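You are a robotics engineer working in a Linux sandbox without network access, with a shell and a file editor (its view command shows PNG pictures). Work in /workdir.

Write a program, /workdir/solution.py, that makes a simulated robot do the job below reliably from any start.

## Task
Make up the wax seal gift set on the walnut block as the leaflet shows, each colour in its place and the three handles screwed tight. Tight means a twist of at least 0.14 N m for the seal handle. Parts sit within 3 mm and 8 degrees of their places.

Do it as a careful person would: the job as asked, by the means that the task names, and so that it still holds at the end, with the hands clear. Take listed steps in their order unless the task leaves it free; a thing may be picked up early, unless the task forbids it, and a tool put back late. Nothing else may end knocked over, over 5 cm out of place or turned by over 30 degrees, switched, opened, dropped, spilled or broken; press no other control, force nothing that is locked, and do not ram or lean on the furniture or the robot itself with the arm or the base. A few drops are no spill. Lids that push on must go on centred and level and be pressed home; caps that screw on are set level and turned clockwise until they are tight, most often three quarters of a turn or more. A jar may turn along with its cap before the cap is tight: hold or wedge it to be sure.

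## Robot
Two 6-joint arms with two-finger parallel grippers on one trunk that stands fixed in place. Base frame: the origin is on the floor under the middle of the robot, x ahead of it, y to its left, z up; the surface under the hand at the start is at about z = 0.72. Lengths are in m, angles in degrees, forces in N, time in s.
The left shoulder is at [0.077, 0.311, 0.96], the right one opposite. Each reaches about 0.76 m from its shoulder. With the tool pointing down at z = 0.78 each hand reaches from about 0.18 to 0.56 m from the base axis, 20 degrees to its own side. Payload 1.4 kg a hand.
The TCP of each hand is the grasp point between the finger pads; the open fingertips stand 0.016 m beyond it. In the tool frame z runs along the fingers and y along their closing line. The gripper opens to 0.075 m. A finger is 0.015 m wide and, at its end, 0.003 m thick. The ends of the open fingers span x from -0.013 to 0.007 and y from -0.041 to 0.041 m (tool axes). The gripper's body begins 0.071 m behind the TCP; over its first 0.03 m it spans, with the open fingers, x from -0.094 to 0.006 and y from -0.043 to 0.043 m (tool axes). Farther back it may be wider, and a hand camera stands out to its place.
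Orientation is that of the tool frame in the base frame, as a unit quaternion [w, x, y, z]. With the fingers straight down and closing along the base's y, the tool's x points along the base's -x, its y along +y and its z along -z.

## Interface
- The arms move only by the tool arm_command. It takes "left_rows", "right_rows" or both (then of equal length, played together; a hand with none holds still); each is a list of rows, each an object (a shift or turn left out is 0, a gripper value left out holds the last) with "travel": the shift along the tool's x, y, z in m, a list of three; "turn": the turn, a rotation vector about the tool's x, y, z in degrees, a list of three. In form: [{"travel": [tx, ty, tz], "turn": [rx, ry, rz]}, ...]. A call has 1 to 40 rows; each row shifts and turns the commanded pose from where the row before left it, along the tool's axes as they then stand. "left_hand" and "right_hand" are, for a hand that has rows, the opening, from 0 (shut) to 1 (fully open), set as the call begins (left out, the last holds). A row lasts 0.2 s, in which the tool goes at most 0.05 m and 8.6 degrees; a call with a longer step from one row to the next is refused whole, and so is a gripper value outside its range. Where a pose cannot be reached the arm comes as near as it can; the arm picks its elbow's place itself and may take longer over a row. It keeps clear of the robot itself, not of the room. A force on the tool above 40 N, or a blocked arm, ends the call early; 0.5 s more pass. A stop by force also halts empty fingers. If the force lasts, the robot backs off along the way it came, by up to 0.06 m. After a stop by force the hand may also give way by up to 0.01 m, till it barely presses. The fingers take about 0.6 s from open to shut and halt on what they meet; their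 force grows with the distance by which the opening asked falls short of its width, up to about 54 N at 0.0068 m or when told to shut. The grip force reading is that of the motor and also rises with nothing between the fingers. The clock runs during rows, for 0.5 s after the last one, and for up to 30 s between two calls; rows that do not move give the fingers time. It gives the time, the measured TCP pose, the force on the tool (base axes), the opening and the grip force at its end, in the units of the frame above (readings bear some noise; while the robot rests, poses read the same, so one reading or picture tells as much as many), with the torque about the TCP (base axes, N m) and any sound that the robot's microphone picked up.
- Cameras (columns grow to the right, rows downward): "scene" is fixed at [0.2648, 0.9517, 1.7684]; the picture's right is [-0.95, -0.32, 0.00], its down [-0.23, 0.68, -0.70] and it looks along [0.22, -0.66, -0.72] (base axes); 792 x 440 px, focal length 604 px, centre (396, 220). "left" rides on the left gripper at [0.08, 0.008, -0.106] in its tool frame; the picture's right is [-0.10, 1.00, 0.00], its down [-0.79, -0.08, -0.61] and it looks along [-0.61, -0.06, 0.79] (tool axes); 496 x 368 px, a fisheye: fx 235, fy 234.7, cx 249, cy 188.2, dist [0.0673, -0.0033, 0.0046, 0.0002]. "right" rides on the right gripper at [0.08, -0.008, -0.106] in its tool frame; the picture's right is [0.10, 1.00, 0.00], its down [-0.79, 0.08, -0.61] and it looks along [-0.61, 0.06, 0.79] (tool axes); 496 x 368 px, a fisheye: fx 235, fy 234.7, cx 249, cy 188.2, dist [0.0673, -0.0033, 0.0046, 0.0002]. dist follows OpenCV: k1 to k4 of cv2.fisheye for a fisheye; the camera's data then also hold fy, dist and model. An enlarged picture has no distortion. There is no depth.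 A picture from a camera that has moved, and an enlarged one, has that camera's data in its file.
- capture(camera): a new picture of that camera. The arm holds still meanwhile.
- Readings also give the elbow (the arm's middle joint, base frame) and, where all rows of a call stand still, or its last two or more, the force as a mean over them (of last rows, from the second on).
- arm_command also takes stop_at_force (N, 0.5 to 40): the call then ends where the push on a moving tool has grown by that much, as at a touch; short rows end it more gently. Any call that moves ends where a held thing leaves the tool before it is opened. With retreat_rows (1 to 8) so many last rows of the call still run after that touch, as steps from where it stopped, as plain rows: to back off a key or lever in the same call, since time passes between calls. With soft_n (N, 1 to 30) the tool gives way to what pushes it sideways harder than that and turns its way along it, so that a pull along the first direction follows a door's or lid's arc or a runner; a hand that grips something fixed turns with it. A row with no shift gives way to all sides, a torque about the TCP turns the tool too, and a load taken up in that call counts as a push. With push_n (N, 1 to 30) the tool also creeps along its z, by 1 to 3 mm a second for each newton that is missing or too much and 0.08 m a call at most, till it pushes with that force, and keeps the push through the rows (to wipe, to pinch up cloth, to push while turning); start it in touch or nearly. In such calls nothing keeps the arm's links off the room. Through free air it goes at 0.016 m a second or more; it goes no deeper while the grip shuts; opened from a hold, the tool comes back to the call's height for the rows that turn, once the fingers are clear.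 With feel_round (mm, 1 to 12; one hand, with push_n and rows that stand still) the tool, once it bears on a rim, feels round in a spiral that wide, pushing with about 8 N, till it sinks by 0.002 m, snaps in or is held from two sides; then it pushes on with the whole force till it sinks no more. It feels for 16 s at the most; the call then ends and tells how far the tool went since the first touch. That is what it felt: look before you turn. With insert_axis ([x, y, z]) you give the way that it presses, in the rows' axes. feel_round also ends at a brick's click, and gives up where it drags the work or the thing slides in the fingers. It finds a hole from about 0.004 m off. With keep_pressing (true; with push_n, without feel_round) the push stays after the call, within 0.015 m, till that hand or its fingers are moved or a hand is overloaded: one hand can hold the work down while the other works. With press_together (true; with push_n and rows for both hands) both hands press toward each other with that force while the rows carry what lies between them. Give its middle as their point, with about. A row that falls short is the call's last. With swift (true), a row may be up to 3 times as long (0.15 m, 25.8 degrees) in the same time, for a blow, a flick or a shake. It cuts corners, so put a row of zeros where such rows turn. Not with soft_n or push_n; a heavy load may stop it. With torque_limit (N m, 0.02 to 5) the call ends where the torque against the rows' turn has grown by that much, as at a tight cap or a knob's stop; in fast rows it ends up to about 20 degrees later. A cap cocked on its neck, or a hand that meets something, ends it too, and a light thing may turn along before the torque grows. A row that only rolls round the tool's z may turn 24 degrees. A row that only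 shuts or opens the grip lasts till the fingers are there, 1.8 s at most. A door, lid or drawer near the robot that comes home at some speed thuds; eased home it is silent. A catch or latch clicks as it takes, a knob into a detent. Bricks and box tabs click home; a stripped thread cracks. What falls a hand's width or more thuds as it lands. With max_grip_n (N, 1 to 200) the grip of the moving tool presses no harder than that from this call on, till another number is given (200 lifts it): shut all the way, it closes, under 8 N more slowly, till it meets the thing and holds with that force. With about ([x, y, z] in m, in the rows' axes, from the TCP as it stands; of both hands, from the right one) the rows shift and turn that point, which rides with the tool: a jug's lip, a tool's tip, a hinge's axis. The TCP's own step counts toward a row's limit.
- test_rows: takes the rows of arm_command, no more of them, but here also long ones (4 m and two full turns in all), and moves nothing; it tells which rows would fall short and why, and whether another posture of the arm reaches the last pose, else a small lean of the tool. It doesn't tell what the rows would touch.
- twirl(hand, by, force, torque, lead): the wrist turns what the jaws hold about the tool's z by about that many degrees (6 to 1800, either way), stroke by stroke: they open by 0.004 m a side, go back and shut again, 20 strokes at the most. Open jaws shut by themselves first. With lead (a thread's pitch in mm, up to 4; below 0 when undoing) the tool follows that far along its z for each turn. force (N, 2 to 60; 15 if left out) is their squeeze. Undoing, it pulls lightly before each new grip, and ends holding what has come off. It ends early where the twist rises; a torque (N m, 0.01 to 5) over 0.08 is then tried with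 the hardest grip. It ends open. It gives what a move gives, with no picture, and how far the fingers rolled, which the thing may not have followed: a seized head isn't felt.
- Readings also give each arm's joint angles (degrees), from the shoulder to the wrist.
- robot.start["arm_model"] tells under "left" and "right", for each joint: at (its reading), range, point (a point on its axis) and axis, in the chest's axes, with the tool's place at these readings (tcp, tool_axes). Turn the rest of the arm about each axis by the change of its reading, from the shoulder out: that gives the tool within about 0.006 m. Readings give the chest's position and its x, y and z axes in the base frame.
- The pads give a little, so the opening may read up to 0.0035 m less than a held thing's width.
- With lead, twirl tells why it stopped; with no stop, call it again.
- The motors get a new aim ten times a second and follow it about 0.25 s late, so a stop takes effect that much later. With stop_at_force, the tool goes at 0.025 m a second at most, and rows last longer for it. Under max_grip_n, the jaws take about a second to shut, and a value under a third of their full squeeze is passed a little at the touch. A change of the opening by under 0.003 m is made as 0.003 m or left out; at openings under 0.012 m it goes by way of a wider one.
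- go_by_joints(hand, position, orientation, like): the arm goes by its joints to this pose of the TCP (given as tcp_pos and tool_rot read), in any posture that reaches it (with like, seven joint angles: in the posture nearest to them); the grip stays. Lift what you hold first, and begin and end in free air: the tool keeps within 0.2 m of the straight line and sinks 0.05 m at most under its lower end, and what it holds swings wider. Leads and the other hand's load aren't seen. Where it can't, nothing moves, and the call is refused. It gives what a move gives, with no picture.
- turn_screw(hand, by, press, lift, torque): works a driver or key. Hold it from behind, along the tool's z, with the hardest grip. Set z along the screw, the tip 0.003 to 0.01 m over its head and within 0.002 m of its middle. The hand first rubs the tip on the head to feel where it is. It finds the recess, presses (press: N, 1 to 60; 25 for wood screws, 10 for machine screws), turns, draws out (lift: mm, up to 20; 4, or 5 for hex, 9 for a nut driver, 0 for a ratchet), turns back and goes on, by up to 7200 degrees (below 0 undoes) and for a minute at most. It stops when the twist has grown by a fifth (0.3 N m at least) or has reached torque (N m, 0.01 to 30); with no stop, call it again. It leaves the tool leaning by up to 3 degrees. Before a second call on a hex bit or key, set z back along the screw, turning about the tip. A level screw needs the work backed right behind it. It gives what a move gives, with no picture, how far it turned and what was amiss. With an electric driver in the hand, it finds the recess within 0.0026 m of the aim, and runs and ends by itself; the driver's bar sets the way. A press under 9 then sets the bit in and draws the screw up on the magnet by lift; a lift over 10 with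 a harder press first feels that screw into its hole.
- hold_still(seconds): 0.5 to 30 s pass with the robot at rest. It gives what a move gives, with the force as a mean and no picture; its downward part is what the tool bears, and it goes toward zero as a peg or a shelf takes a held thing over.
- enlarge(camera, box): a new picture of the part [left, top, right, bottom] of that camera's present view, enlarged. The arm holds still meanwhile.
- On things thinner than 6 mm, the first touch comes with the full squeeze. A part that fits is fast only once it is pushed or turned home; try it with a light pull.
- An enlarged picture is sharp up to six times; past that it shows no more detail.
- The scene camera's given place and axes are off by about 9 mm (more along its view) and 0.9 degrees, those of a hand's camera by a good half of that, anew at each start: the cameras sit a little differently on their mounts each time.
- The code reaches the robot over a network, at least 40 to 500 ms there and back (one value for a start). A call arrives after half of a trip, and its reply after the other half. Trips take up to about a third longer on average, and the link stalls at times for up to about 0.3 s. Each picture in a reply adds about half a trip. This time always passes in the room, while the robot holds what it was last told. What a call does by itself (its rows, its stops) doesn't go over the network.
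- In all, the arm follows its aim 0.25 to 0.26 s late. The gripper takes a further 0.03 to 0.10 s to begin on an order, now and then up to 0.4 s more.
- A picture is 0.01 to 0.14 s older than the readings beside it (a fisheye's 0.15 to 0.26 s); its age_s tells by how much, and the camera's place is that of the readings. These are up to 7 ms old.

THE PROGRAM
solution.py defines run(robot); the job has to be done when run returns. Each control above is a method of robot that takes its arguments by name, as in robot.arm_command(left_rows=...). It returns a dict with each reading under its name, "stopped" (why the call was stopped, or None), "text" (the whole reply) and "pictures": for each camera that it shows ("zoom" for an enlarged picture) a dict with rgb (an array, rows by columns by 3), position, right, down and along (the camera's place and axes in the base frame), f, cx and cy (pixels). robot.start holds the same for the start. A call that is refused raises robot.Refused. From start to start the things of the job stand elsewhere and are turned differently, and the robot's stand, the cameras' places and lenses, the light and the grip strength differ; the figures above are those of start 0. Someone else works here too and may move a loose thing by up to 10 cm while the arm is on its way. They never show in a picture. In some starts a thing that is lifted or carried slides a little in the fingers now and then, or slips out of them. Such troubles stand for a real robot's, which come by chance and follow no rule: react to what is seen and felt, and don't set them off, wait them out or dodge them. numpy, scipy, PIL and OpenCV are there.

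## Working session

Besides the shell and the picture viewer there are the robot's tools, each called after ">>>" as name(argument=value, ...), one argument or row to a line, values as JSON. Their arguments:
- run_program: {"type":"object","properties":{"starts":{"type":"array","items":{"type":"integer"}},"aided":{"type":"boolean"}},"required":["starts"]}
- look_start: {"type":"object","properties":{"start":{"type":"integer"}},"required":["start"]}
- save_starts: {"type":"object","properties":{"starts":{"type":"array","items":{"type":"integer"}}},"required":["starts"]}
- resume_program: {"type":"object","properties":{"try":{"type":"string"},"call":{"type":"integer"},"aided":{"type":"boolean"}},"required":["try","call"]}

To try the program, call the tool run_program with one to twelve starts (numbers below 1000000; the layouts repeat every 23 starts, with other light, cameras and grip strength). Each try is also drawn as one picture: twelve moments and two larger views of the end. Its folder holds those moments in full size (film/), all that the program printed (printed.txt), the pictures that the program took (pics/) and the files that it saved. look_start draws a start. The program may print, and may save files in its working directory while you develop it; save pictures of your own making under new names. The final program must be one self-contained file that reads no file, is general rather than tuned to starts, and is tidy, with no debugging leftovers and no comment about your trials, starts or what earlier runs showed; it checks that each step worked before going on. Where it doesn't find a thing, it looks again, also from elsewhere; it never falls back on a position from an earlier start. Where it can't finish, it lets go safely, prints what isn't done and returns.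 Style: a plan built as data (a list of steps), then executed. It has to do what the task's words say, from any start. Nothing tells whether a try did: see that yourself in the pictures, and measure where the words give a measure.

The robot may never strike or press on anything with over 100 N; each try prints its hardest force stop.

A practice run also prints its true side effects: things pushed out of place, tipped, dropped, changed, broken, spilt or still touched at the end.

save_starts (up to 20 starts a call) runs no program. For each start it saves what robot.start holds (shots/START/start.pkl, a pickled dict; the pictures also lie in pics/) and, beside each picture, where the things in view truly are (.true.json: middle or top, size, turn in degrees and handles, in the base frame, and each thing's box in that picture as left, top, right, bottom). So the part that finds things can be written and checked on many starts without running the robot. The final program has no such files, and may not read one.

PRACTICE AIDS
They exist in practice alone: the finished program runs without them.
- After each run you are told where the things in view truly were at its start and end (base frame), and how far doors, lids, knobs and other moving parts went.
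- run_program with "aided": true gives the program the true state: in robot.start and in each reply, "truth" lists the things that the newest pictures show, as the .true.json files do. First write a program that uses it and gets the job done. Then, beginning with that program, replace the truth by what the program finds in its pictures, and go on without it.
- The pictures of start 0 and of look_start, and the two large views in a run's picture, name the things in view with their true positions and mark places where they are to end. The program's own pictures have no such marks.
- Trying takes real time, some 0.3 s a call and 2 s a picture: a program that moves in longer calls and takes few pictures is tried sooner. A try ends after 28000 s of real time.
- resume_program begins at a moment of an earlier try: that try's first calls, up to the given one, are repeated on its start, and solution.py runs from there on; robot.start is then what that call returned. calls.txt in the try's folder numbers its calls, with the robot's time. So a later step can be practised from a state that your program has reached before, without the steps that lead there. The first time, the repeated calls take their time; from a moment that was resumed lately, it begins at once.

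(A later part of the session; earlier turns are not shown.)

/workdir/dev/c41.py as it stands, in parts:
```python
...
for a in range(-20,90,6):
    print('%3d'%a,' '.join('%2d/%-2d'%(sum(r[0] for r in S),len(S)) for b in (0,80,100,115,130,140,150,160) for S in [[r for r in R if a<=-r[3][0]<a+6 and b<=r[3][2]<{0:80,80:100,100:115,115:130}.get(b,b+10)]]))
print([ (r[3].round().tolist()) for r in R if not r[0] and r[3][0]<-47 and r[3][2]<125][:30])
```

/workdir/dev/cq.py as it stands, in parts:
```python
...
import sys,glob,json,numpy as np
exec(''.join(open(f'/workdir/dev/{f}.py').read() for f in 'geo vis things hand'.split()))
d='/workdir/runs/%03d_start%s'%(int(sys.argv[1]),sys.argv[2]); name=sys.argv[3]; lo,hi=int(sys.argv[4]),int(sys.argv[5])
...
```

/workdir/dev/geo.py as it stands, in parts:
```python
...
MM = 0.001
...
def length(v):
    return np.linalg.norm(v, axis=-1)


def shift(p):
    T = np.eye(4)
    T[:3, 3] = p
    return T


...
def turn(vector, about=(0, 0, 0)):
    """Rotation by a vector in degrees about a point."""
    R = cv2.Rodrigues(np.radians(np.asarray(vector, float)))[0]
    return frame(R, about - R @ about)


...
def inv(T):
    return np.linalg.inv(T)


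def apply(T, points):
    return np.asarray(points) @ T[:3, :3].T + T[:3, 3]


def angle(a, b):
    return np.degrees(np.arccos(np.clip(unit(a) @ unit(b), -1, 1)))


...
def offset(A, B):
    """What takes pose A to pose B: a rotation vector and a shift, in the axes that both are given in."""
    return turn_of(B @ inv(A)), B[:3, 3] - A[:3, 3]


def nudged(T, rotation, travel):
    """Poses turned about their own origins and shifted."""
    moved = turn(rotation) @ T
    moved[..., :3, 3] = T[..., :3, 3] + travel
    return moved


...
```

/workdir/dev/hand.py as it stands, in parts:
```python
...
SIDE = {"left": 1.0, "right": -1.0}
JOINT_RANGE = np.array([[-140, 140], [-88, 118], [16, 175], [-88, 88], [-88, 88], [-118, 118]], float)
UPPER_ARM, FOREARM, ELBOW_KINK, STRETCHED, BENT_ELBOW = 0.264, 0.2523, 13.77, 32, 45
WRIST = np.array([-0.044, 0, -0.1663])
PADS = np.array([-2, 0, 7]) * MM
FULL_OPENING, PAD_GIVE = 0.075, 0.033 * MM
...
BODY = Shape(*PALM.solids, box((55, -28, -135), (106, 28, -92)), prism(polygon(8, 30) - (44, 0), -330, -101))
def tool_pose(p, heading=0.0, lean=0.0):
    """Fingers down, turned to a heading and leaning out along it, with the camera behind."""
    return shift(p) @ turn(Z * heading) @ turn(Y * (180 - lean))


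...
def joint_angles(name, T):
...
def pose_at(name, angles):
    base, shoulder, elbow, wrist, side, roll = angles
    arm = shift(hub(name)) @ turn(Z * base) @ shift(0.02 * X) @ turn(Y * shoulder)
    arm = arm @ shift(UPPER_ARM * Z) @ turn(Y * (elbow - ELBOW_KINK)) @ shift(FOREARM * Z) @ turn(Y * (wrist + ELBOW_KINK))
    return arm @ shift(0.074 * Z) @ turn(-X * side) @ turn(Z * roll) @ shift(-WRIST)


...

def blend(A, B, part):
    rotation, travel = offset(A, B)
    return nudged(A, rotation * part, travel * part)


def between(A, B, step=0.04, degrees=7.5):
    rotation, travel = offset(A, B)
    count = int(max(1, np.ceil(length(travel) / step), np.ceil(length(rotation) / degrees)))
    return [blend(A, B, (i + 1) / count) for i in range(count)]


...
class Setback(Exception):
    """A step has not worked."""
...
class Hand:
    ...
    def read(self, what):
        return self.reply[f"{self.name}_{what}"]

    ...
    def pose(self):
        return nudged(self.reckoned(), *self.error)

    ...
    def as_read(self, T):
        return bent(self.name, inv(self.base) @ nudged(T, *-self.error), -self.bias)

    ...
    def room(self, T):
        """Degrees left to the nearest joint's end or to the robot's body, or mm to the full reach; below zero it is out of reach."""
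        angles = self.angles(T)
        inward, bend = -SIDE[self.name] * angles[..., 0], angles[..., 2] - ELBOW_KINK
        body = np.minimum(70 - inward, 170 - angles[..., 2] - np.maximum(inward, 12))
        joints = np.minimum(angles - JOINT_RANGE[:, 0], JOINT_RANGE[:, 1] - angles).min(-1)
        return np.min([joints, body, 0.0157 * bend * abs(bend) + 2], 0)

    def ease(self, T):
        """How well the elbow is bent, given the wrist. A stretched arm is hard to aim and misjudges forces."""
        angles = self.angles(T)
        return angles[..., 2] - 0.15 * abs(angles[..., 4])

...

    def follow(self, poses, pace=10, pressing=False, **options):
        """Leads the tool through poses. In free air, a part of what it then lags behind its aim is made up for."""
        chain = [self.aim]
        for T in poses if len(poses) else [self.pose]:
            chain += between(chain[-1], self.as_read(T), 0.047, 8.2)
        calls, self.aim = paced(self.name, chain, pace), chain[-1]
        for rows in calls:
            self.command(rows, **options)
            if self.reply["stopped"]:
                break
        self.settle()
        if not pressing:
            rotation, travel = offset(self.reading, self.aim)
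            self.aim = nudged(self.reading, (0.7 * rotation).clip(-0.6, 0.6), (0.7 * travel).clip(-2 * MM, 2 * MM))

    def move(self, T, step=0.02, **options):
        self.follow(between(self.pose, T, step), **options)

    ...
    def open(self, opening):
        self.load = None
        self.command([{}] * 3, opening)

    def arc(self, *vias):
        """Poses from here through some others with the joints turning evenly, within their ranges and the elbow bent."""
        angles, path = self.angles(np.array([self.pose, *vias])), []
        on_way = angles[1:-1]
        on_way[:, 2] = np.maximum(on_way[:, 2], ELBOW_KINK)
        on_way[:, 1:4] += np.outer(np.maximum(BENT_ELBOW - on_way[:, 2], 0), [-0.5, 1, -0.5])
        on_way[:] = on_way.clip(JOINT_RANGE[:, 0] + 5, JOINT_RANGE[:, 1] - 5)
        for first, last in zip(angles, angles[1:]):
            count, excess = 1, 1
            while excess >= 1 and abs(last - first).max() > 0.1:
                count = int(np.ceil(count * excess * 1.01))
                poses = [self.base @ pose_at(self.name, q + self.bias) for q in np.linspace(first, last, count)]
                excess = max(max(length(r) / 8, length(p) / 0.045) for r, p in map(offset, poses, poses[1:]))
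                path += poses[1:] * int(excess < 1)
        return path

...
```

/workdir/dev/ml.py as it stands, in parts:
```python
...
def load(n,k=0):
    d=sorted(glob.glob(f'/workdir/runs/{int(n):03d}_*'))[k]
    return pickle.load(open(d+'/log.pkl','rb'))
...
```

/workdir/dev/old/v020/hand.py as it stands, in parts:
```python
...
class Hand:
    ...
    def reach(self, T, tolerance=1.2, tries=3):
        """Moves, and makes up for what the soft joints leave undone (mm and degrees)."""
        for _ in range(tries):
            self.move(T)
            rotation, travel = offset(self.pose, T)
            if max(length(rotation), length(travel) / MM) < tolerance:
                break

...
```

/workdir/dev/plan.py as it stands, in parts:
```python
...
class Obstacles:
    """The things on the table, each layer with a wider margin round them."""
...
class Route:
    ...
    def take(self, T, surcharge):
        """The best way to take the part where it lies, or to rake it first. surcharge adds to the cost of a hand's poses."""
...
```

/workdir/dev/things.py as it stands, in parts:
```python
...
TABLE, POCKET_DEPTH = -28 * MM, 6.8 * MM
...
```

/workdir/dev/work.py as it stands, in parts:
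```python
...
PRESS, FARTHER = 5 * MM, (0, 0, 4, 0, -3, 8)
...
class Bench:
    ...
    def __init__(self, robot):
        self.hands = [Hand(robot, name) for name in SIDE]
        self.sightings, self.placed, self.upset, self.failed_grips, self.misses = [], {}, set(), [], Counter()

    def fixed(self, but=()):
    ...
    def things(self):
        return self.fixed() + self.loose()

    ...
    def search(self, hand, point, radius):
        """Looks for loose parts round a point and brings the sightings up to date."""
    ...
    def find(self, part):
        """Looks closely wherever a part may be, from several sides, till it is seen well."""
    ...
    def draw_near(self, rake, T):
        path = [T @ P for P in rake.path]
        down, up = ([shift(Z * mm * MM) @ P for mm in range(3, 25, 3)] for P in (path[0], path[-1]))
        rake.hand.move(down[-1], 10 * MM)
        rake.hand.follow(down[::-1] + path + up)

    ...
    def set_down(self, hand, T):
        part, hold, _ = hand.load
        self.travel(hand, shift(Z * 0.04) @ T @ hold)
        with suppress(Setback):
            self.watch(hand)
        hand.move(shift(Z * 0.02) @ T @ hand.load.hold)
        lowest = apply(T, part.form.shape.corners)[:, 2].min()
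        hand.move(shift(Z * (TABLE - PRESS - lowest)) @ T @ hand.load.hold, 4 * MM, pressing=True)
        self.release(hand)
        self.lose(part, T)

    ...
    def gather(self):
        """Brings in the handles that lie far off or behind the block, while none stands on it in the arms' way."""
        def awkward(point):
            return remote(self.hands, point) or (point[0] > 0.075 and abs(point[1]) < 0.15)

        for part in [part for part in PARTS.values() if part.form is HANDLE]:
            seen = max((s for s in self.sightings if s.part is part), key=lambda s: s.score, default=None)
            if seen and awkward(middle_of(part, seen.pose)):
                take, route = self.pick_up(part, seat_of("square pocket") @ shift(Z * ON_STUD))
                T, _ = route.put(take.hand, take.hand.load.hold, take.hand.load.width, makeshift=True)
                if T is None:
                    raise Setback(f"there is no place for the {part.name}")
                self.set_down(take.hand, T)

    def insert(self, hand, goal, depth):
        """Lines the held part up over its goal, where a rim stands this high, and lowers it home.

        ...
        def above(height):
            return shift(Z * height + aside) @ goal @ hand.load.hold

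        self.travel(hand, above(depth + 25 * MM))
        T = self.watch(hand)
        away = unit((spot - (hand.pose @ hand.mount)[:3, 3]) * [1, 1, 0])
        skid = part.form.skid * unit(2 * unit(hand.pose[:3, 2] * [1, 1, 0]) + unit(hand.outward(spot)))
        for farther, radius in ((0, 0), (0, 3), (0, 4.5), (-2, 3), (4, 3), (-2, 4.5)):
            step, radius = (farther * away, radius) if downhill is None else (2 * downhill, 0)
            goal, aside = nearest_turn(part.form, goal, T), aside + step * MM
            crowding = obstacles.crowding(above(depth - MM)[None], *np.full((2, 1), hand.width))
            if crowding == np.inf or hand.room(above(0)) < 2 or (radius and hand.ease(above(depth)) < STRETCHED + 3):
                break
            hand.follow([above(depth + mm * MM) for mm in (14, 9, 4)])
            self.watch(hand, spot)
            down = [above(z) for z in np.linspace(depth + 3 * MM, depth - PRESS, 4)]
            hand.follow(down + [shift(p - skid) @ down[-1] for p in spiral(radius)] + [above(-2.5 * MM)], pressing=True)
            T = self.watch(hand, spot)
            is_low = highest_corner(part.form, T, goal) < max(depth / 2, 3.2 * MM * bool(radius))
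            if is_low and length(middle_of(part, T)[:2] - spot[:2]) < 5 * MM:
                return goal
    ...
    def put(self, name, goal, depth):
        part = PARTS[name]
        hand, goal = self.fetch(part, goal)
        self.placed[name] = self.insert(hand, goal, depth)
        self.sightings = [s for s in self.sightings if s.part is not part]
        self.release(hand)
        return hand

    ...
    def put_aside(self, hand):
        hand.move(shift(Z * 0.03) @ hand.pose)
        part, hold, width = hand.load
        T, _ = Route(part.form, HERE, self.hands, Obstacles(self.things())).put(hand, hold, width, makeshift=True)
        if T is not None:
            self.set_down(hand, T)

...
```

```bash
cd /workdir/dev; cat > c106.py <<'E'
import pickle,re,collections
exec(''.join(open(f'/workdir/dev/{f}.py').read() for f in 'geo vis things hand'.split()))
np.set_printoptions(precision=3,suppress=True,linewidth=200)
L=pickle.load(open('/workdir/runs/049_start230/log.pkl','rb'))
C=collections.Counter(re.sub(r'[\d.]+','#',t)[:170] for _,_,t,_ in L)
for k,v in C.most_common(8): print(v,repr(k))
rows=[]
for n,T,t,k in L:
    body="robot's body" in t
    first=int(re.search(r'row (\d+):',t).group(1)) if re.search(r'row (\d+):',t) else None
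    cam=apply(T,[[.08,0,-.106],[.106,0,-.11]]); lo=apply(T,BODY.corners)
    rows.append((body,'short' in t,first==k,*cam[1],lo[:,0].min(),*joint_angles(n,T)))
R=np.array(rows,float); print(R[:,0].sum(),R[:,1].sum(),len(R))
for x in np.arange(.08,.28,.01):
    print('%.2f'%x,' '.join('%2d/%-2d'%(R[m,0].sum(),m.sum()) for z in np.arange(.74,1.0,.02) for m in [(R[:,3]>=x)&(R[:,3]<x+.01)&(R[:,5]>=z)&(R[:,5]<z+.02)]))
E
python3 c106.py
```

```text
679 'every row is in reach'
17 'left hand would fall short: row #, #, #, # (row #: joint # at its end (# is at the shoulder); short by # m and # degrees; another posture of the arm reaches the last pose'
16 'left hand would fall short: row #, #, # (row #: joint # at its end (# is at the shoulder); short by # m and # degrees; another posture of the arm reaches the last pose)'
15 "left hand would fall short: row # (row #: the arm would meet the robot's body; short by # m and # degrees; no clear posture reaches the last pose from here; it does with "
13 'left hand would fall short: row #, # (row #: joint # at its end (# is at the shoulder); short by # m and # degrees; another posture of the arm reaches the last pose)'
11 'left hand would fall short: row # (row #: joint # at its end (# is at the shoulder); short by # m and # degrees; another posture of the arm reaches the last pose)'
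11 'right hand would fall short: row #, # (row #: joint # at its end (# is at the shoulder); short by # m and # degrees; another posture of the arm reaches the last pose)'
8 'left hand would fall short: row #, #, #, #, # (row #: joint # at its end (# is at the shoulder); short by # m and # degrees; another posture of the arm reaches the last p'
27.0 121.0 800
0.08  0/1   0/0   0/0   0/0   0/2   0/0   0/0   0/0   0/0   0/0   0/0   0/0   0/0 
0.09  1/1   0/0   0/1   0/0   0/0   0/0   0/0   0/0   0/0   0/0   0/0   0/0   0/0 
0.10  0/1   0/0   1/2   1/1   0/0   0/2   0/0   0/0   0/1   0/0   0/0   0/0   0/0 
0.11  0/0   0/1   1/1   0/1   0/1   0/1   0/0   1/3   0/0   0/0   0/0   0/0   0/0 
0.12  0/0   0/0   1/1   1/2   1/1   1/2   1/3   0/0   0/1   0/1   0/1   0/0   0/0 
0.13  0/0   0/0   0/1   0/0   0/2   2/2   0/1   0/2   1/4   0/3   0/1   0/0   0/0 
0.14  0/0   0/1   1/1   1/1   0/0   0/0   0/2   0/3   0/3   0/1   0/1   0/1   0/0 
0.15  1/2   0/2   0/0   3/5   0/1   1/1   0/2   1/2   0/1   0/3   0/4   0/0   0/0 
0.16  0/0   0/0   1/2   0/1   0/1   1/5   0/5   0/12  1/5   0/3   0/4   0/1   0/0 
0.17  0/1   0/1   0/2   0/3   0/3   1/4   0/4   0/6   0/7   0/1   0/2   0/1   0/1 
0.18  0/1   0/1   0/4   0/7   0/3   0/8   0/6   0/3   0/3   0/6   0/2   0/1   0/0 
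0.19  0/0   0/3   0/4   0/6   0/3   0/7   0/10  0/9   0/6   0/1   0/3   0/2   0/3 
0.20  0/0   0/3   0/2   0/6   0/6   0/6   0/4   0/6   0/5   0/9   0/7   0/1   0/0 
0.21  0/2   0/5   0/6   0/5   0/4   0/5   0/10  0/6   0/8   0/7   0/4   0/4   0/2 
0.22  0/0   0/6   0/2   0/5   0/8   0/8   0/5   0/6   0/4   0/10  0/3   0/2   0/5 
0.23  0/0   0/0   0/3   0/3   0/3   0/10  0/9   0/7   0/14  0/8   0/4   0/2   0/2 
0.24  0/2   0/1   0/6   0/5   0/4   0/12  0/6   0/2   0/10  0/9   0/8   0/5   0/4 
0.25  0/1   0/1   0/4   0/4   0/5   0/2   0/2   0/5   0/12  0/7   0/2   0/1   0/5 
0.26  0/0   0/1   0/2   0/1   0/1   0/2   0/2   0/1   0/6   0/4   0/3   0/2   0/0 
0.27  0/0   0/1   0/1   0/2   0/1   0/2   0/1   0/1   0/0   1/2   0/0   0/0   0/2 
```

```bash
cd /workdir/dev; cat >> c106.py <<'E'
print('body')
for (n,T,t,k),r in sorted(zip(L,R),key=lambda a:a[1][3]):
    if r[0]: print(n[0],r[3:6],r[7:].round(0),'last' if r[2] else 'early',re.search(r'short by [\d.]+ m',t).group(0))
print('free')
for (n,T,t,k),r in sorted(zip(L,R),key=lambda a:a[1][3]):
    if not r[1] and r[3]<.17 and abs(abs(r[4])-.3)<.16: print(n[0],r[3:6],r[7:].round(0))
print(collections.Counter(re.search(r'joint (\d)',t).group(1) for _,_,t,_ in L if 'at its end' in t))
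for (n,T,t,k),r in list(zip(L,R))[:120]:
    if 'at its end' in t: print(n[0],r[7:].round(0),k,t[20:110])
E
python3 c106.py | sed -n '/^body/,$p'
```

```text
body
l [0.098 0.396 0.754] [ 70.  33. 148.  -3. -59.  35.] last short by 0.112 m
r [ 0.102 -0.379  0.812] [-71.  44. 133.  27.  61. -29.] last short by 0.065 m
l [0.109 0.432 0.797] [ 41.  22. 144.  33. -42.  72.] last short by 0.063 m
l [0.115 0.258 0.786] [-28.  46. 135.  38.  61. -56.] last short by 0.072 m
r [ 0.116 -0.301  0.895] [-48.  18. 152.  20.  45.   0.] early short by 0.011 m
l [0.121 0.373 0.815] [ 40.  30. 136.  49. -62.  68.] last short by 0.053 m
l [0.123 0.271 0.821] [  2.  38. 144.  11. -63.  16.] last short by 0.058 m
r [ 0.124 -0.336  0.799] [-23.  43. 137.  24.  52. -34.] last short by 0.079 m
l [0.127 0.362 0.856] [ 56.  11. 147.  20. -61.  24.] last short by 0.012 m
r [ 0.129 -0.398  0.874] [-52.  34. 127.  38.  36. -19.] last short by 0.005 m
l [0.132 0.062 0.856] [-59.  57.  89.  68.  28. -42.] last short by 0.008 m
l [0.133 0.28  0.912] [ 34.  12. 152.  18. -50.  -9.] last short by 0.062 m
l [0.137 0.428 0.851] [ 47.  40. 120.  44. -37.  32.] last short by 0.018 m
r [ 0.14  -0.412  0.786] [-41.   9. 152.  26.  57. -77.] last short by 0.067 m
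l [ 0.142 -0.033  0.808] [-56.  52.  92.  57.  19. -76.] last short by 0.05 m
l [0.151 0.123 0.755] [-52.  50. 112.  46.  53. -65.] last short by 0.1 m
l [0.151 0.415 0.733] [ 50.  28. 148.  36. -66. 111.] last short by 0.12 m
l [0.152 0.303 0.846] [ 19.  24. 144.  12. -46.   8.] last short by 0.024 m
l [0.154 0.334 0.889] [ 61.  24. 146.  17. -31. -16.] last short by 0.084 m
r [ 0.155 -0.382  0.816] [-26.  30. 138.  13.  22. -22.] last short by 0.041 m
l [0.156 0.414 0.8  ] [ 23.  27. 142.   9. -22.  40.] last short by 0.052 m
r [ 0.16  -0.379  0.815] [-79.  40. 148. -21.  48.  24.] last short by 0.062 m
l [0.16  0.343 0.791] [ -2.  33. 150. -19.  43.   5.] last short by 0.06 m
l [0.163 0.283 0.841] [ 25.  32. 145.   3. -38. -12.] last short by 0.028 m
l [0.167 0.352 0.907] [ 66.  31. 142.  20. -47. -20.] last short by 0.076 m
r [ 0.179 -0.408  0.844] [-64.  41. 127.  14.  46.  10.] last short by 0.02 m
l [0.276 0.411 0.924] [ 68.  11. 151.  17. -18. -82.] last short by 0.068 m
free
l [0.081 0.45  0.829] [ 68.  43. 118.  57. -50.  57.]
l [0.083 0.44  0.754] [ 63.  34. 140.  16. -48.  56.]
l [0.085 0.44  0.831] [ 64.  28. 129.  53. -52.  66.]
l [0.094 0.444 0.8  ] [ 49.  15. 150.  11. -34.  53.]
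l [0.109 0.444 0.91 ] [ 26. -14. 153.  25.  -5.  49.]
l [0.11  0.442 0.824] [ 75.  53. 114.  39. -51.  20.]
r [ 0.114 -0.426  0.896] [-37.  21. 131.  53.  31. -49.]
l [0.116 0.418 0.889] [ 84.  49. 123.  43. -63.   6.]
r [ 0.121 -0.399  0.957] [-57.  26. 124.  59.  34. -16.]
l [0.122 0.286 0.939] [ 13.  11. 143.  39. -40.   4.]
l [0.123 0.233 0.919] [  5.  14. 152.  16. -48. -17.]
l [0.129 0.388 0.878] [ 40.  22. 131.  55. -55.  52.]
l [0.133 0.275 0.921] [ -3.  -4. 145.  30.  -6.  -6.]
l [0.135 0.26  0.909] [  6.   1. 147.  31.   6. -21.]
l [0.136 0.325 0.9  ] [  6. -18. 152.  21.  -7.   9.]
l [0.137 0.458 0.783] [ 44.  21. 147.  -3. -30.  43.]
r [ 0.14  -0.268  0.917] [-11. -11. 148.  30.  -6.  21.]
l [0.14  0.454 0.834] [ 67.  29. 123.  44. -71.  52.]
l [0.14  0.336 0.947] [ 27.  28. 130.  57. -47.  21.]
r [ 0.142 -0.398  0.959] [-77.  21. 131.  42.  44.   9.]
l [0.144 0.273 0.883] [-12.  -4. 150.  17.  13.  -8.]
l [0.146 0.24  0.917] [ -1.  15. 143.  21. -54.  -8.]
l [0.146 0.308 0.873] [ 32.   1. 152.  13.  -3. -14.]
l [0.148 0.377 0.922] [  9.  15. 141.  23.  48.  11.]
l [0.15  0.396 0.898] [ 46.  43. 118.  57. -48.  26.]
l [0.152 0.427 0.879] [ 34.  14. 135.  20.  -4.  22.]
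l [0.152 0.249 0.951] [  3.  -7. 140.  38.  -3. -21.]
r [ 0.152 -0.398  0.952] [-74.  29. 132.  39.  58.  10.]
r [ 0.154 -0.317  0.902] [ 10.  16. 140.  27. -33.  -1.]
l [0.154 0.34  0.87 ] [ -6.  30. 141.  15.  55.   2.]
r [ 0.155 -0.336  0.959] [  2.   9. 135.  42. -33.  -4.]
l [0.157 0.44  0.75 ] [ 28.  42. 132.  43. -41.  89.]
l [0.158 0.384 0.958] [ 14.   5. 133.  37.  23.  15.]
l [0.159 0.27  0.923] [ 18.  29. 140.  29. -53.  -9.]
l [0.16  0.416 0.851] [ 23.  34. 130.  27.  -5.  29.]
l [0.16  0.376 0.882] [ 16.   0. 145.  20. -17.  25.]
l [0.161 0.263 0.881] [ 21.  34. 142.  20. -29. -19.]
r [ 0.161 -0.291  0.843] [ -3.  21. 144.  10.   2.   4.]
l [0.161 0.456 0.864] [ 39.  29. 121.  39. -25.  37.]
l [0.163 0.436 0.932] [  7.  12. 144.  31.  15.  48.]
l [0.163 0.409 0.89 ] [ 45.  36. 117.  51. -48.  27.]
l [0.163 0.411 0.878] [  5.  42. 149. -24.  62.  47.]
l [0.164 0.406 0.784] [ 12.  21. 150.  17. -34.  68.]
l [0.164 0.326 0.897] [ 32.   1. 145.  17. -36.  -0.]
r [ 0.164 -0.259  0.909] [ 19.  34. 125.  52. -44.  24.]
l [0.164 0.249 0.888] [  3.  -3. 148.  21.  10. -27.]
r [ 0.164 -0.213  0.88 ] [ -5.  36. 150. -13.  57.  37.]
l [0.166 0.42  0.918] [  5.   8. 151.  -2.  40.  40.]
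l [0.167 0.358 0.955] [ 56.  31. 132.  46. -46.  -9.]
l [0.167 0.386 0.835] [ 13.  18. 141.  23. -30.  42.]
l [0.167 0.358 0.88 ] [ 35.  20. 135.  26.  13. -10.]
r [ 0.167 -0.367  0.948] [-62.  35. 135.  37.  65.  11.]
l [0.167 0.291 0.901] [-14.  39. 127.  48.  53. -18.]
r [ 0.167 -0.22   0.9  ] [ 32.  47. 117.  56. -32.  19.]
l [0.168 0.453 0.888] [ 32.  29. 117.  60. -34.  56.]
l [0.168 0.377 0.958] [ 56.  11. 129.  40. -33.  -7.]
l [0.168 0.397 0.965] [ 47.  29. 116.  61. -40.  12.]
l [0.169 0.328 0.884] [ 18.  30. 131.  33. -16.   3.]
r [ 0.169 -0.191  0.862] [ 34.  31. 126.  29. -15.  17.]
l [0.17  0.335 0.87 ] [  7.  40. 124.  51. -46.  35.]
Counter({'4': 94})
l [ 27.  10. 125.  63.  25. -79.] 10  short: row 8, 9 (row 8: joint 4 at its end (1 is at the shoulder); short by 0.003 m and 3
l [-61.  48.  89.  75.  27.  30.] 10  short: row 6, 7, 8, 9, 10 (row 6: joint 4 at its end (1 is at the shoulder); short by 0.0
l [-52.  42.  97.  69.   1.  83.] 13  short: row 10, 11, 12 (row 10: joint 4 at its end (1 is at the shoulder); short by 0.018 
l [-34.  35. 112.  70.  26. -20.] 5  short: row 4 (row 4: joint 4 at its end (1 is at the shoulder); short by 0.044 m and 16.0
l [-63.  72.  55.  82.  21. -22.] 8  short: row 5, 6, 7, 8 (row 5: joint 4 at its end (1 is at the shoulder); short by 0.081 m
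l [-52.  56.  58.  70.  30. -25.] 8  short: row 4, 5, 6, 7 (row 4: joint 4 at its end (1 is at the shoulder); short by 0.032 m
l [-56.  72.  57.  77.  -3. -40.] 9  short: row 6, 7, 8 (row 6: joint 4 at its end (1 is at the shoulder); short by 0.01 m and
l [ 27.  37. 100.  79. -15.  39.] 4  short: row 2, 3, 4 (row 2: joint 4 at its end (1 is at the shoulder); short by 0.012 m an
```

```bash
cd /workdir/dev; awk '$1>=368 && $1<=402' ../runs/046_start214/trace.txt | cut -c1-220; cat > c107.py <<'E'
"""how near the camera's tip has come to the robot's platform"""
import pickle,glob,sys
exec(''.join(open(f'/workdir/dev/{f}.py').read() for f in 'geo'.split()))
for d in sorted(glob.glob('/workdir/runs/04[1-8]_start*')):
    try: L=pickle.load(open(d+'/log.pkl','rb'))
    except Exception: continue
    marks=L['marks']
    low=[(v['call'],v['hand'][0],p.round(3).tolist(),'L' if v['load'] else '') for v in L['views'] for p in [apply(v['reading'],[.106,0,-.11])] if p[0]<.205 and p[2]<.97 and abs(p[1])<.45]
    if low: print(d.split('/')[-1],low)
E
python3 c107.py
```

```text
369  596 STEP 13 the teal handle tight on the square die cpu 80
372  603    anchor right 20 innov [0.1 0.  0.1] [ 0.1  0.  -1. ] bias [-2.2 -0.3  0.2 -0.5 -1.3 -2.9] base [529.2 -48.7 748.8]
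372  603    board q0.80 [-0.   0.1  0. ] [-0.2 -0.  -0.5]
372  603    see teal hand 0.52 [ 125 -259  -10] t101 TRUE[-1  2  0] t100
372  603  take right  cost 0.7 w27 open49 lean40 roll-3 skew0 room51
375  615    anchor right 21 innov [0.1 0.  0.1] [-0.2  0.  -2.4] bias [-2.2 -0.2  0.2 -0.5 -1.3 -2.9] base [529.3 -48.7 748.7]
375  615    board q0.83 [-0.   0.1  0. ] [-0.7 -0.  -1.9]
375  615    see teal hand 0.40 [ 124 -259  -10] t101
375  615  take right  cost -0.8 w27 open49 lean40 roll0 skew0 room53
380  623   shut w25.8 g33.1 F [1.9, -0.8, 2.1]
382  625   lag [-0.2 -0.5 -3.2]
383  625    fit teal handle q0.57 at [  85.6 -256.7   38.6] t101.0 moved [-2.5  0.4 -1. ] [-2.2  0.6 -1.2] TRUE[2 0 0] t101
383  625  put False [-177.1 -147.5    0.8] r[-76.  -73.4 -48.7]
386  633    fit teal handle q0.69 at [-176.1 -149.8   41.3] t101.6 moved [ 0.   1.5 -0.4] [ 0.  -0.   0.2] TRUE[ 2  2 -1] t102
386  633    fit teal handle q0.68 at [-176.2 -149.8   41.3] t101.8 moved [-0.   0.8 -0.3] [0. 0. 0.] TRUE[ 2  2 -1] t102
390  639   ! right F [ 0.1  3.  17.8]  
391  640   ! right F [ 0.6  2.4 17.2]  
392  640   ! right F [ 0.6  2.6 16.3]  
392  640   pressed [ 0.2 25.4 18.7] [ 8.5  2.1 -1.3] F [0.6, 2.6, 16.3] M [-0.11, 0.01, 0.01] w25.5
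398  650    anchor right 22 innov [-0.2 -0.4 -0.4] [2.7 1.2 1.9] bias [-2.3 -0.2  0.1 -0.4 -1.3 -2.9] base [529.3 -48.9 749.1]
398  650    board q0.67 [ 0.1 -0.5 -0.3] [2.7 0.6 1.6]
398  650    see pink hand 0.90 [-179 -114  -16] t84 TRUE[ 1 -1  0] t83; teal hand 0.73 [-136  -68  -16] t82 TRUE[ 0 -1  0] t83
398  650  take right  cost 2.0 w27 open49 lean33 roll12 skew0 room18
401  657    anchor right 23 innov [ 0.2 -1.4 -0.2] [ 1.1 -0.2 -1.4] bias [-2.3 -0.3  0.1 -0.3 -1.3 -2.9] base [529.1 -49.1 749.5]
401  657    board q0.58 [ 0.1 -0.3 -0.2] [ 2.1 -0.1 -0.1]
401  657    see pink hand 0.88 [-179 -115  -16] t85 TRUE[1 0 0] t83; teal hand 0.76 [-136  -69  -16] t89 TRUE[0 0 0] t83
401  657  take right  cost 3.8 w27 open49 lean40 roll14 skew0 room17
044_start147 [(146, 'l', [0.193, 0.18, 0.806], 'L'), (161, 'l', [0.197, 0.238, 0.869], ''), (170, 'l', [0.195, 0.235, 0.864], 'L')]
044_start170 [(140, 'l', [0.191, 0.179, 0.81], 'L'), (153, 'l', [0.197, 0.237, 0.871], ''), (162, 'l', [0.201, 0.235, 0.868], 'L')]
046_start210 [(136, 'l', [0.176, 0.344, 0.848], 'L'), (149, 'l', [0.202, 0.249, 0.875], ''), (157, 'l', [0.204, 0.247, 0.871], 'L')]
046_start214 [(115, 'l', [0.185, 0.351, 0.833], 'L'), (130, 'l', [0.193, 0.244, 0.872], ''), (139, 'l', [0.19, 0.245, 0.866], 'L')]
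046_start216 [(142, 'l', [0.194, 0.179, 0.804], 'L'), (156, 'l', [0.196, 0.238, 0.87], ''), (164, 'l', [0.196, 0.237, 0.862], 'L')]
047_start222 [(154, 'l', [0.173, 0.387, 0.831], 'L'), (168, 'l', [0.186, 0.274, 0.904], ''), (178, 'l', [0.184, 0.277, 0.898], 'L')]
048_start230 [(150, 'l', [0.158, 0.422, 0.853], 'L')]
048_start233 [(134, 'l', [0.179, 0.346, 0.85], 'L'), (147, 'l', [0.201, 0.248, 0.876], ''), (155, 'l', [0.205, 0.248, 0.869], 'L')]
048_start237 [(112, 'l', [0.185, 0.357, 0.832], 'L'), (126, 'l', [0.193, 0.245, 0.871], ''), (135, 'l', [0.19, 0.245, 0.865], 'L')]
```

```bash
cd /workdir/runs; grep -H -A1 "RAKE" 0[34]*/trace.txt | grep -B1 DRAWN | grep RAKE | cut -c1-150; echo; grep -H " take " 04[1-8]*/trace.txt | grep -E "room[0-9]$" | cut -c1-150 | head -30; grep -c " take " 04[1-8]*/trace.txt | awk -F: '{s+=$2} END {print s}'
```

```text
030_start10/trace.txt:331  484  RAKE left cost 11.4 n11 lean68 room8 at [ 208.  -157.   -13.6]
030_start10/trace.txt:346  536  RAKE left cost 10.5 n10 lean56 room19 at [ 179.6 -151.2  -14.5]
030_start9/trace.txt:337  533  RAKE left cost 15.7 n4 lean68 room4 at [228.  -77.4 -14.9]
030_start9/trace.txt:351  583  RAKE left cost 14.1 n7 lean68 room5 at [216.1 -78.7 -15. ]
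030_start9/trace.txt:361  618  RAKE left cost 11.6 n11 lean62 room8 at [194.7 -66.5 -15. ]
031_start79/trace.txt:317  461  RAKE left cost 10.8 n11 lean68 room13 at [ 204. -157.  -15.]
039_start101/trace.txt:337  521  RAKE left cost 15.7 n4 lean68 room4 at [228.7 -82.2 -14.5]
039_start101/trace.txt:355  574  RAKE left cost 14.7 n6 lean68 room4 at [220.7 -80.5 -14.6]
039_start101/trace.txt:365  611  RAKE left cost 12.5 n10 lean62 room5 at [199.4 -73.2 -15.6]
039_start108/trace.txt:114  224  RAKE left cost 18.6 n11 lean56 room26 at [167.5 269.3 -20.8]
039_start108/trace.txt:182  401  RAKE left cost 18.3 n11 lean56 room26 at [104.8 263.1   0.5]
039_start108/trace.txt:200  460  RAKE left cost 18.3 n11 lean56 room26 at [105.8 263.7   0.7]
039_start108/trace.txt:248  567  RAKE left cost 17.7 n11 lean56 room29 at [122.9 263.8   9.3]
039_start108/trace.txt:259  597  RAKE left cost 18.3 n11 lean56 room29 at [106.  264.    1.1]
039_start108/trace.txt:300  703  RAKE left cost 17.7 n11 lean56 room23 at [123.3 264.    8.8]
041_start123/trace.txt:257  406  RAKE right cost 10.3 n11 lean56 room23 at [185.3 -57.6   9.7]
041_start125/trace.txt:381  647  RAKE left cost 10.7 n11 lean68 room14 at [ 200.6 -158.2  -15. ]
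041_start125/trace.txt:391  684  RAKE left cost 11.5 n8 lean56 room22 at [ 173.2 -149.9  -15.2]
043_start147/trace.txt:210  378  RAKE left cost 15.7 n4 lean68 room4 at [229.1 -78.9 -14.6]
043_start147/trace.txt:238  463  RAKE left cost 14.2 n7 lean68 room4 at [216.5 -79.5 -15.5]
043_start147/trace.txt:249  498  RAKE left cost 11.8 n11 lean62 room7 at [194.5 -72.3 -15.5]
043_start170/trace.txt:194  355  RAKE left cost 16.2 n3 lean68 room5 at [232.2 -77.9 -14.2]
043_start170/trace.txt:215  424  RAKE left cost 15.2 n5 lean68 room5 at [225.1 -78.6 -14. ]
043_start170/trace.txt:230  475  RAKE left cost 12.3 n11 lean62 room4 at [200.  -76.1 -14.9]
044_start147/trace.txt:362  559  RAKE left cost 14.2 n4 lean68 room4 at [228.3 -79.5 -14.7]
044_start147/trace.txt:376  608  RAKE left cost 12.3 n8 lean68 room3 at [215.4 -80.5 -15.6]
044_start147/trace.txt:386  646  RAKE left cost 10.2 n11 lean62 room8 at [191.5 -72.7 -15.5]
044_start170/trace.txt:364  594  RAKE left cost 14.6 n3 lean68 room5 at [230.5 -80.5 -14.2]
044_start170/trace.txt:379  646  RAKE left cost 12.7 n7 lean68 room4 at [217.4 -80.3 -15. ]
044_start170/trace.txt:394  698  RAKE left cost 10.5 n11 lean68 room5 at [203.2 -72.3 -15.1]
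044_start170/trace.txt:404  736  RAKE left cost 9.2 n11 lean56 room17 at [175.4 -59.1 -15.6]
044_start170/trace.txt:425  802  RAKE left cost 12.0 n11 lean56 room31 at [137.2 -44.4 -17. ]
046_start216/trace.txt:345  539  RAKE left cost 13.8 n5 lean68 room4 at [227.  -80.4 -15.1]
046_start216/trace.txt:373  629  RAKE left cost 11.6 n9 lean68 room5 at [210.3 -80.3 -15.8]
046_start216/trace.txt:388  679  RAKE left cost 10.1 n11 lean56 room7 at [185.3 -68.1 -16.2]
046_start217/trace.txt:414  721  RAKE left cost 9.1 n11 lean68 room15 at [ 199.  -159.2  -15.4]
046_start217/trace.txt:430  773  RAKE left cost 10.5 n7 lean56 room22 at [ 171.9 -150.6  -15.5]
046_start217/trace.txt:445  824  RAKE left cost 9.0 n11 lean68 room15 at [ 188.3 -163.1  -15.5]
048_start232/trace.txt:137  272  RAKE left cost 8.0 n9 lean56 room22 at [131.3 300.8  12.3]

041_start131/trace.txt:942 1821  take left  cost 4.0 w27 open49 lean39 roll-1 skew0 room9
044_start22/trace.txt:726 1374  take right  cost 5.5 w27 open33 lean30 roll-11 skew0 room9
046_start213/trace.txt: 92  175  take left  cost 6.3 w13 open22 lean32 roll-13 skew12 room9
046_start213/trace.txt: 96  184  take left  cost 4.7 w13 open22 lean33 roll-12 skew12 room9
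047_start229/trace.txt:706 1333  take right  cost 5.5 w27 open33 lean29 roll-11 skew0 room9
1548
```

```bash
cd /workdir/dev; python3 - <<'E'
def sub(f,a,b):
    s=open(f).read(); assert s.count(a)==1,(f,a,s.count(a)); open(f,'w').write(s.replace(a,b))
sub('hand.py','''WRIST = np.array([-0.044, 0, -0.1663])
''','''WRIST, STALK_END = np.array([-0.044, 0, -0.1663]), np.array([0.106, 0, -0.11, 1])
PLATFORM_FRONT, PLATFORM_TOP = 0.172, 0.9
''')
sub('hand.py','''def blend(A, B, part):''','''def drawn_in(angles, elbow):
    """Joint angles that bring the wrist as much nearer to the shoulder as it takes to bend the elbow this far."""
    angles = np.r_[angles[:2], max(angles[2], ELBOW_KINK), angles[3:]]
    return angles + max(elbow - angles[2], 0) * np.array([0, -0.5, 1, -0.5, 0, 0])


def within_reach(name, T, elbow):
    return pose_at(name, drawn_in(joint_angles(name, T), elbow))


def blend(A, B, part):''')
sub('hand.py','''        """Degrees left to the nearest joint's end or to the robot's body, or mm to the full reach; below zero it is out of reach."""
        angles = self.angles(T)
''','''        """How much is left before a pose is out of reach.

        That is degrees to a joint's end or to the trunk, mm to the full reach, or mm from the camera to the arms' platform."""
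        angles, stalk = self.angles(T), inv(self.base) @ T @ STALK_END
''')
sub('hand.py','''        return np.min([joints, body, 0.0157 * bend * abs(bend) + 2], 0)''','''        platform = np.maximum(stalk[..., 0] - PLATFORM_FRONT, stalk[..., 2] - PLATFORM_TOP) / MM
        return np.min([joints, body, platform, 0.0157 * bend * abs(bend) + 2], 0)''')
sub('hand.py','''    def follow(self, poses, pace=10, pressing=False, **options):
        """Leads the tool through poses. In free air, a part of what it then lags behind its aim is made up for."""
''','''    def follow(self, poses, pace=10, pressing=False, elbow=STRETCHED - 3, **options):
        """Leads the tool through poses, or as near as it gets with the elbow no straighter than an angle.

        In free air, a part of what it then lags behind its aim is made up for."""
''')
sub('hand.py','''between(chain[-1], self.as_read(T), 0.047, 8.2)''','''between(chain[-1], within_reach(self.name, self.as_read(T), elbow), 0.047, 8.2)''')
sub('hand.py','''        on_way = angles[1:-1]
        on_way[:, 2] = np.maximum(on_way[:, 2], ELBOW_KINK)
        on_way[:, 1:4] += np.outer(np.maximum(BENT_ELBOW - on_way[:, 2], 0), [-0.5, 1, -0.5])
        on_way[:] = on_way.clip(JOINT_RANGE[:, 0] + 5, JOINT_RANGE[:, 1] - 5)
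''','''        for on_way in angles[1:-1]:
            on_way[:] = drawn_in(on_way, BENT_ELBOW).clip(JOINT_RANGE[:, 0] + 5, JOINT_RANGE[:, 1] - 5)
''')
sub('work.py','''rake.hand.follow(down[::-1] + path + up)''','''rake.hand.follow(down[::-1] + path + up, elbow=ELBOW_KINK + 5)''')
sub('work.py','''        self.sightings, self.placed, self.upset, self.failed_grips, self.misses = [], {}, set(), [], Counter()
''','''        self.sightings, self.placed, self.upset = [], {}, set()
        self.failed_grips, self.misses, self.blocked = [], Counter(), []
''')
sub('work.py','''        lowest = apply(T, part.form.shape.corners)[:, 2].min()
        hand.move(shift(Z * (TABLE - PRESS - lowest)) @ T @ hand.load.hold, 4 * MM, pressing=True)
''','''        down = shift(Z * (TABLE - PRESS - apply(T, part.form.shape.corners)[:, 2].min())) @ T @ hand.load.hold
        hand.move(down, 4 * MM, pressing=True)
        if hand.pose[2, 3] > down[2, 3] + 3 * PRESS:
            self.blocked.append((part.form.shape, T))
            raise Setback(f"the {part.name} does not come down on the table")
''')
sub('work.py','''Obstacles(self.things())).put(hand, hold, width, makeshift=True)''','''Obstacles(self.things() + self.blocked)).put(hand, hold, width, makeshift=True)''')
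sub('work.py','''                self.set_down(take.hand, T)

''','''                self.set_down(take.hand, T)
                self.find(part)

''')
sub('work.py','''            if crowding == np.inf or hand.room(above(0)) < 2 or (radius and hand.ease(above(depth)) < STRETCHED + 3):
''','''            stretched = hand.ease(nudged(above(depth), *-hand.error)) < STRETCHED + 3
            if crowding == np.inf or hand.room(above(0)) < 2 or (radius and stretched):
''')
E
cat > c108.py <<'E'
exec(''.join(open(f'/workdir/dev/{f}.py').read() for f in 'geo vis things hand'.split()))
rng=np.random.default_rng(0); worst=0; n=0
for i in range(4000):
    name=rng.choice(list(SIDE)); T=tool_pose([rng.uniform(.2,.8),rng.uniform(-.6,.6),rng.uniform(.72,1.1)],rng.uniform(-120,120),rng.uniform(-30,85))@turn(X*rng.uniform(-60,60))@turn(Z*rng.uniform(-100,100))
    a=joint_angles(name,T); W=within_reach(name,T,29); r,p=offset(T,W)
    if a[2]>=29:
        n+=1; e=max(length(r),length(p)*1000)
        if e>worst: worst=e; print('free',a.round(),e)
    elif i<100: print(a[2].round(1),joint_angles(name,W)[2].round(1),r.round(2),(p*1000).round(1))
print(n,worst)
E
python3 c108.py | tail -32; OMP_NUM_THREADS=1 python3 c62.py | tail
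```

```text
-235.6 29.0 [-0.  0.  0.] [-115.6 -372.6 -120.2]
-137.3 29.0 [-0.  0.  0.] [-162.3 -195.4 -103.4]
-37.1 29.0 [-0.  0.  0.] [-94.8 -52.1   8.3]
-41.7 29.0 [0. 0. 0.] [ -22.2 -113.7   17.8]
-144.5 29.0 [-0.  0. -0.] [-119.  -250.6  -64.4]
-19.1 29.0 [-0.  0.  0.] [-55.1 -33.6 -36.1]
17.3 29.0 [ 0. -0.  0.] [-4.4 -0.3  0.8]
-141.2 29.0 [-0. -0. -0.] [ -80.2 -240.6 -118.5]
-199.5 29.0 [-0. -0. -0.] [-169.6  316.4  -42. ]
-322.5 29.0 [-0.  0.  0.] [-197.9 -467.8  -66. ]
-90.6 29.0 [ 0.  0. -0.] [-88.5 181.2   8.1]
-32.9 29.0 [ 0.  0. -0.] [-95.1  33.3   1.1]
-17.1 29.0 [-0. -0.  0.] [-55.6  37.6 -19.7]
-123.9 29.0 [-0. -0. -0.] [-142.9 -206.5  -39.8]
1.2 29.0 [ 0.  0. -0.] [-30.3  -8.3  -7. ]
-25.0 29.0 [0. 0. 0.] [-29.3  79.9   8. ]
-180.0 29.0 [ 0.  0. -0.] [-225.1  247.1  -22.5]
-71.1 29.0 [ 0. -0.  0.] [-74.5 147.5  37.3]
-134.7 29.0 [-0. -0.  0.] [-109.3 -244.7  -36.6]
-101.2 29.0 [-0. -0. -0.] [-181.9 -110.5  -51.6]
-145.5 29.0 [-0. -0. -0.] [-70.6 273.6 -46.6]
-248.0 29.0 [ 0.  0. -0.] [-277.5  320.3   -1.7]
-53.9 29.0 [ 0.  0. -0.] [ -32.5 -122.3  -58.4]
-267.4 29.0 [ 0.  0. -0.] [-308.8  314.2  -79.3]
-92.7 29.0 [ 0. -0.  0.] [-71.8 191.2  21.1]
-153.9 29.0 [-0.  0.  0.] [-262.3   98.1 -103.2]
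-236.6 29.0 [ 0.  0. -0.] [-246.7  323.   -50.5]
-127.1 29.0 [ 0. -0. -0.] [-207.4  154.7  -12.3]
-116.1 29.0 [-0.  0.  0.] [-230.4  -71.6  -21.4]
-133.4 29.0 [ 0. -0. -0.] [-45.2 246.  -97.6]
free [ 44.  -5. 111.  28. -21. 123.] 5.297244499711338e-13
1369 5.297244499711338e-13
20
the teal handle stays out of reach
68
```

```bash
cd /workdir/dev; mkdir -p old/v050; cp geo.py vis.py things.py hand.py see.py plan.py work.py job.py old/v050/; python3 build.py limit=14
```

```text
(no output)
```

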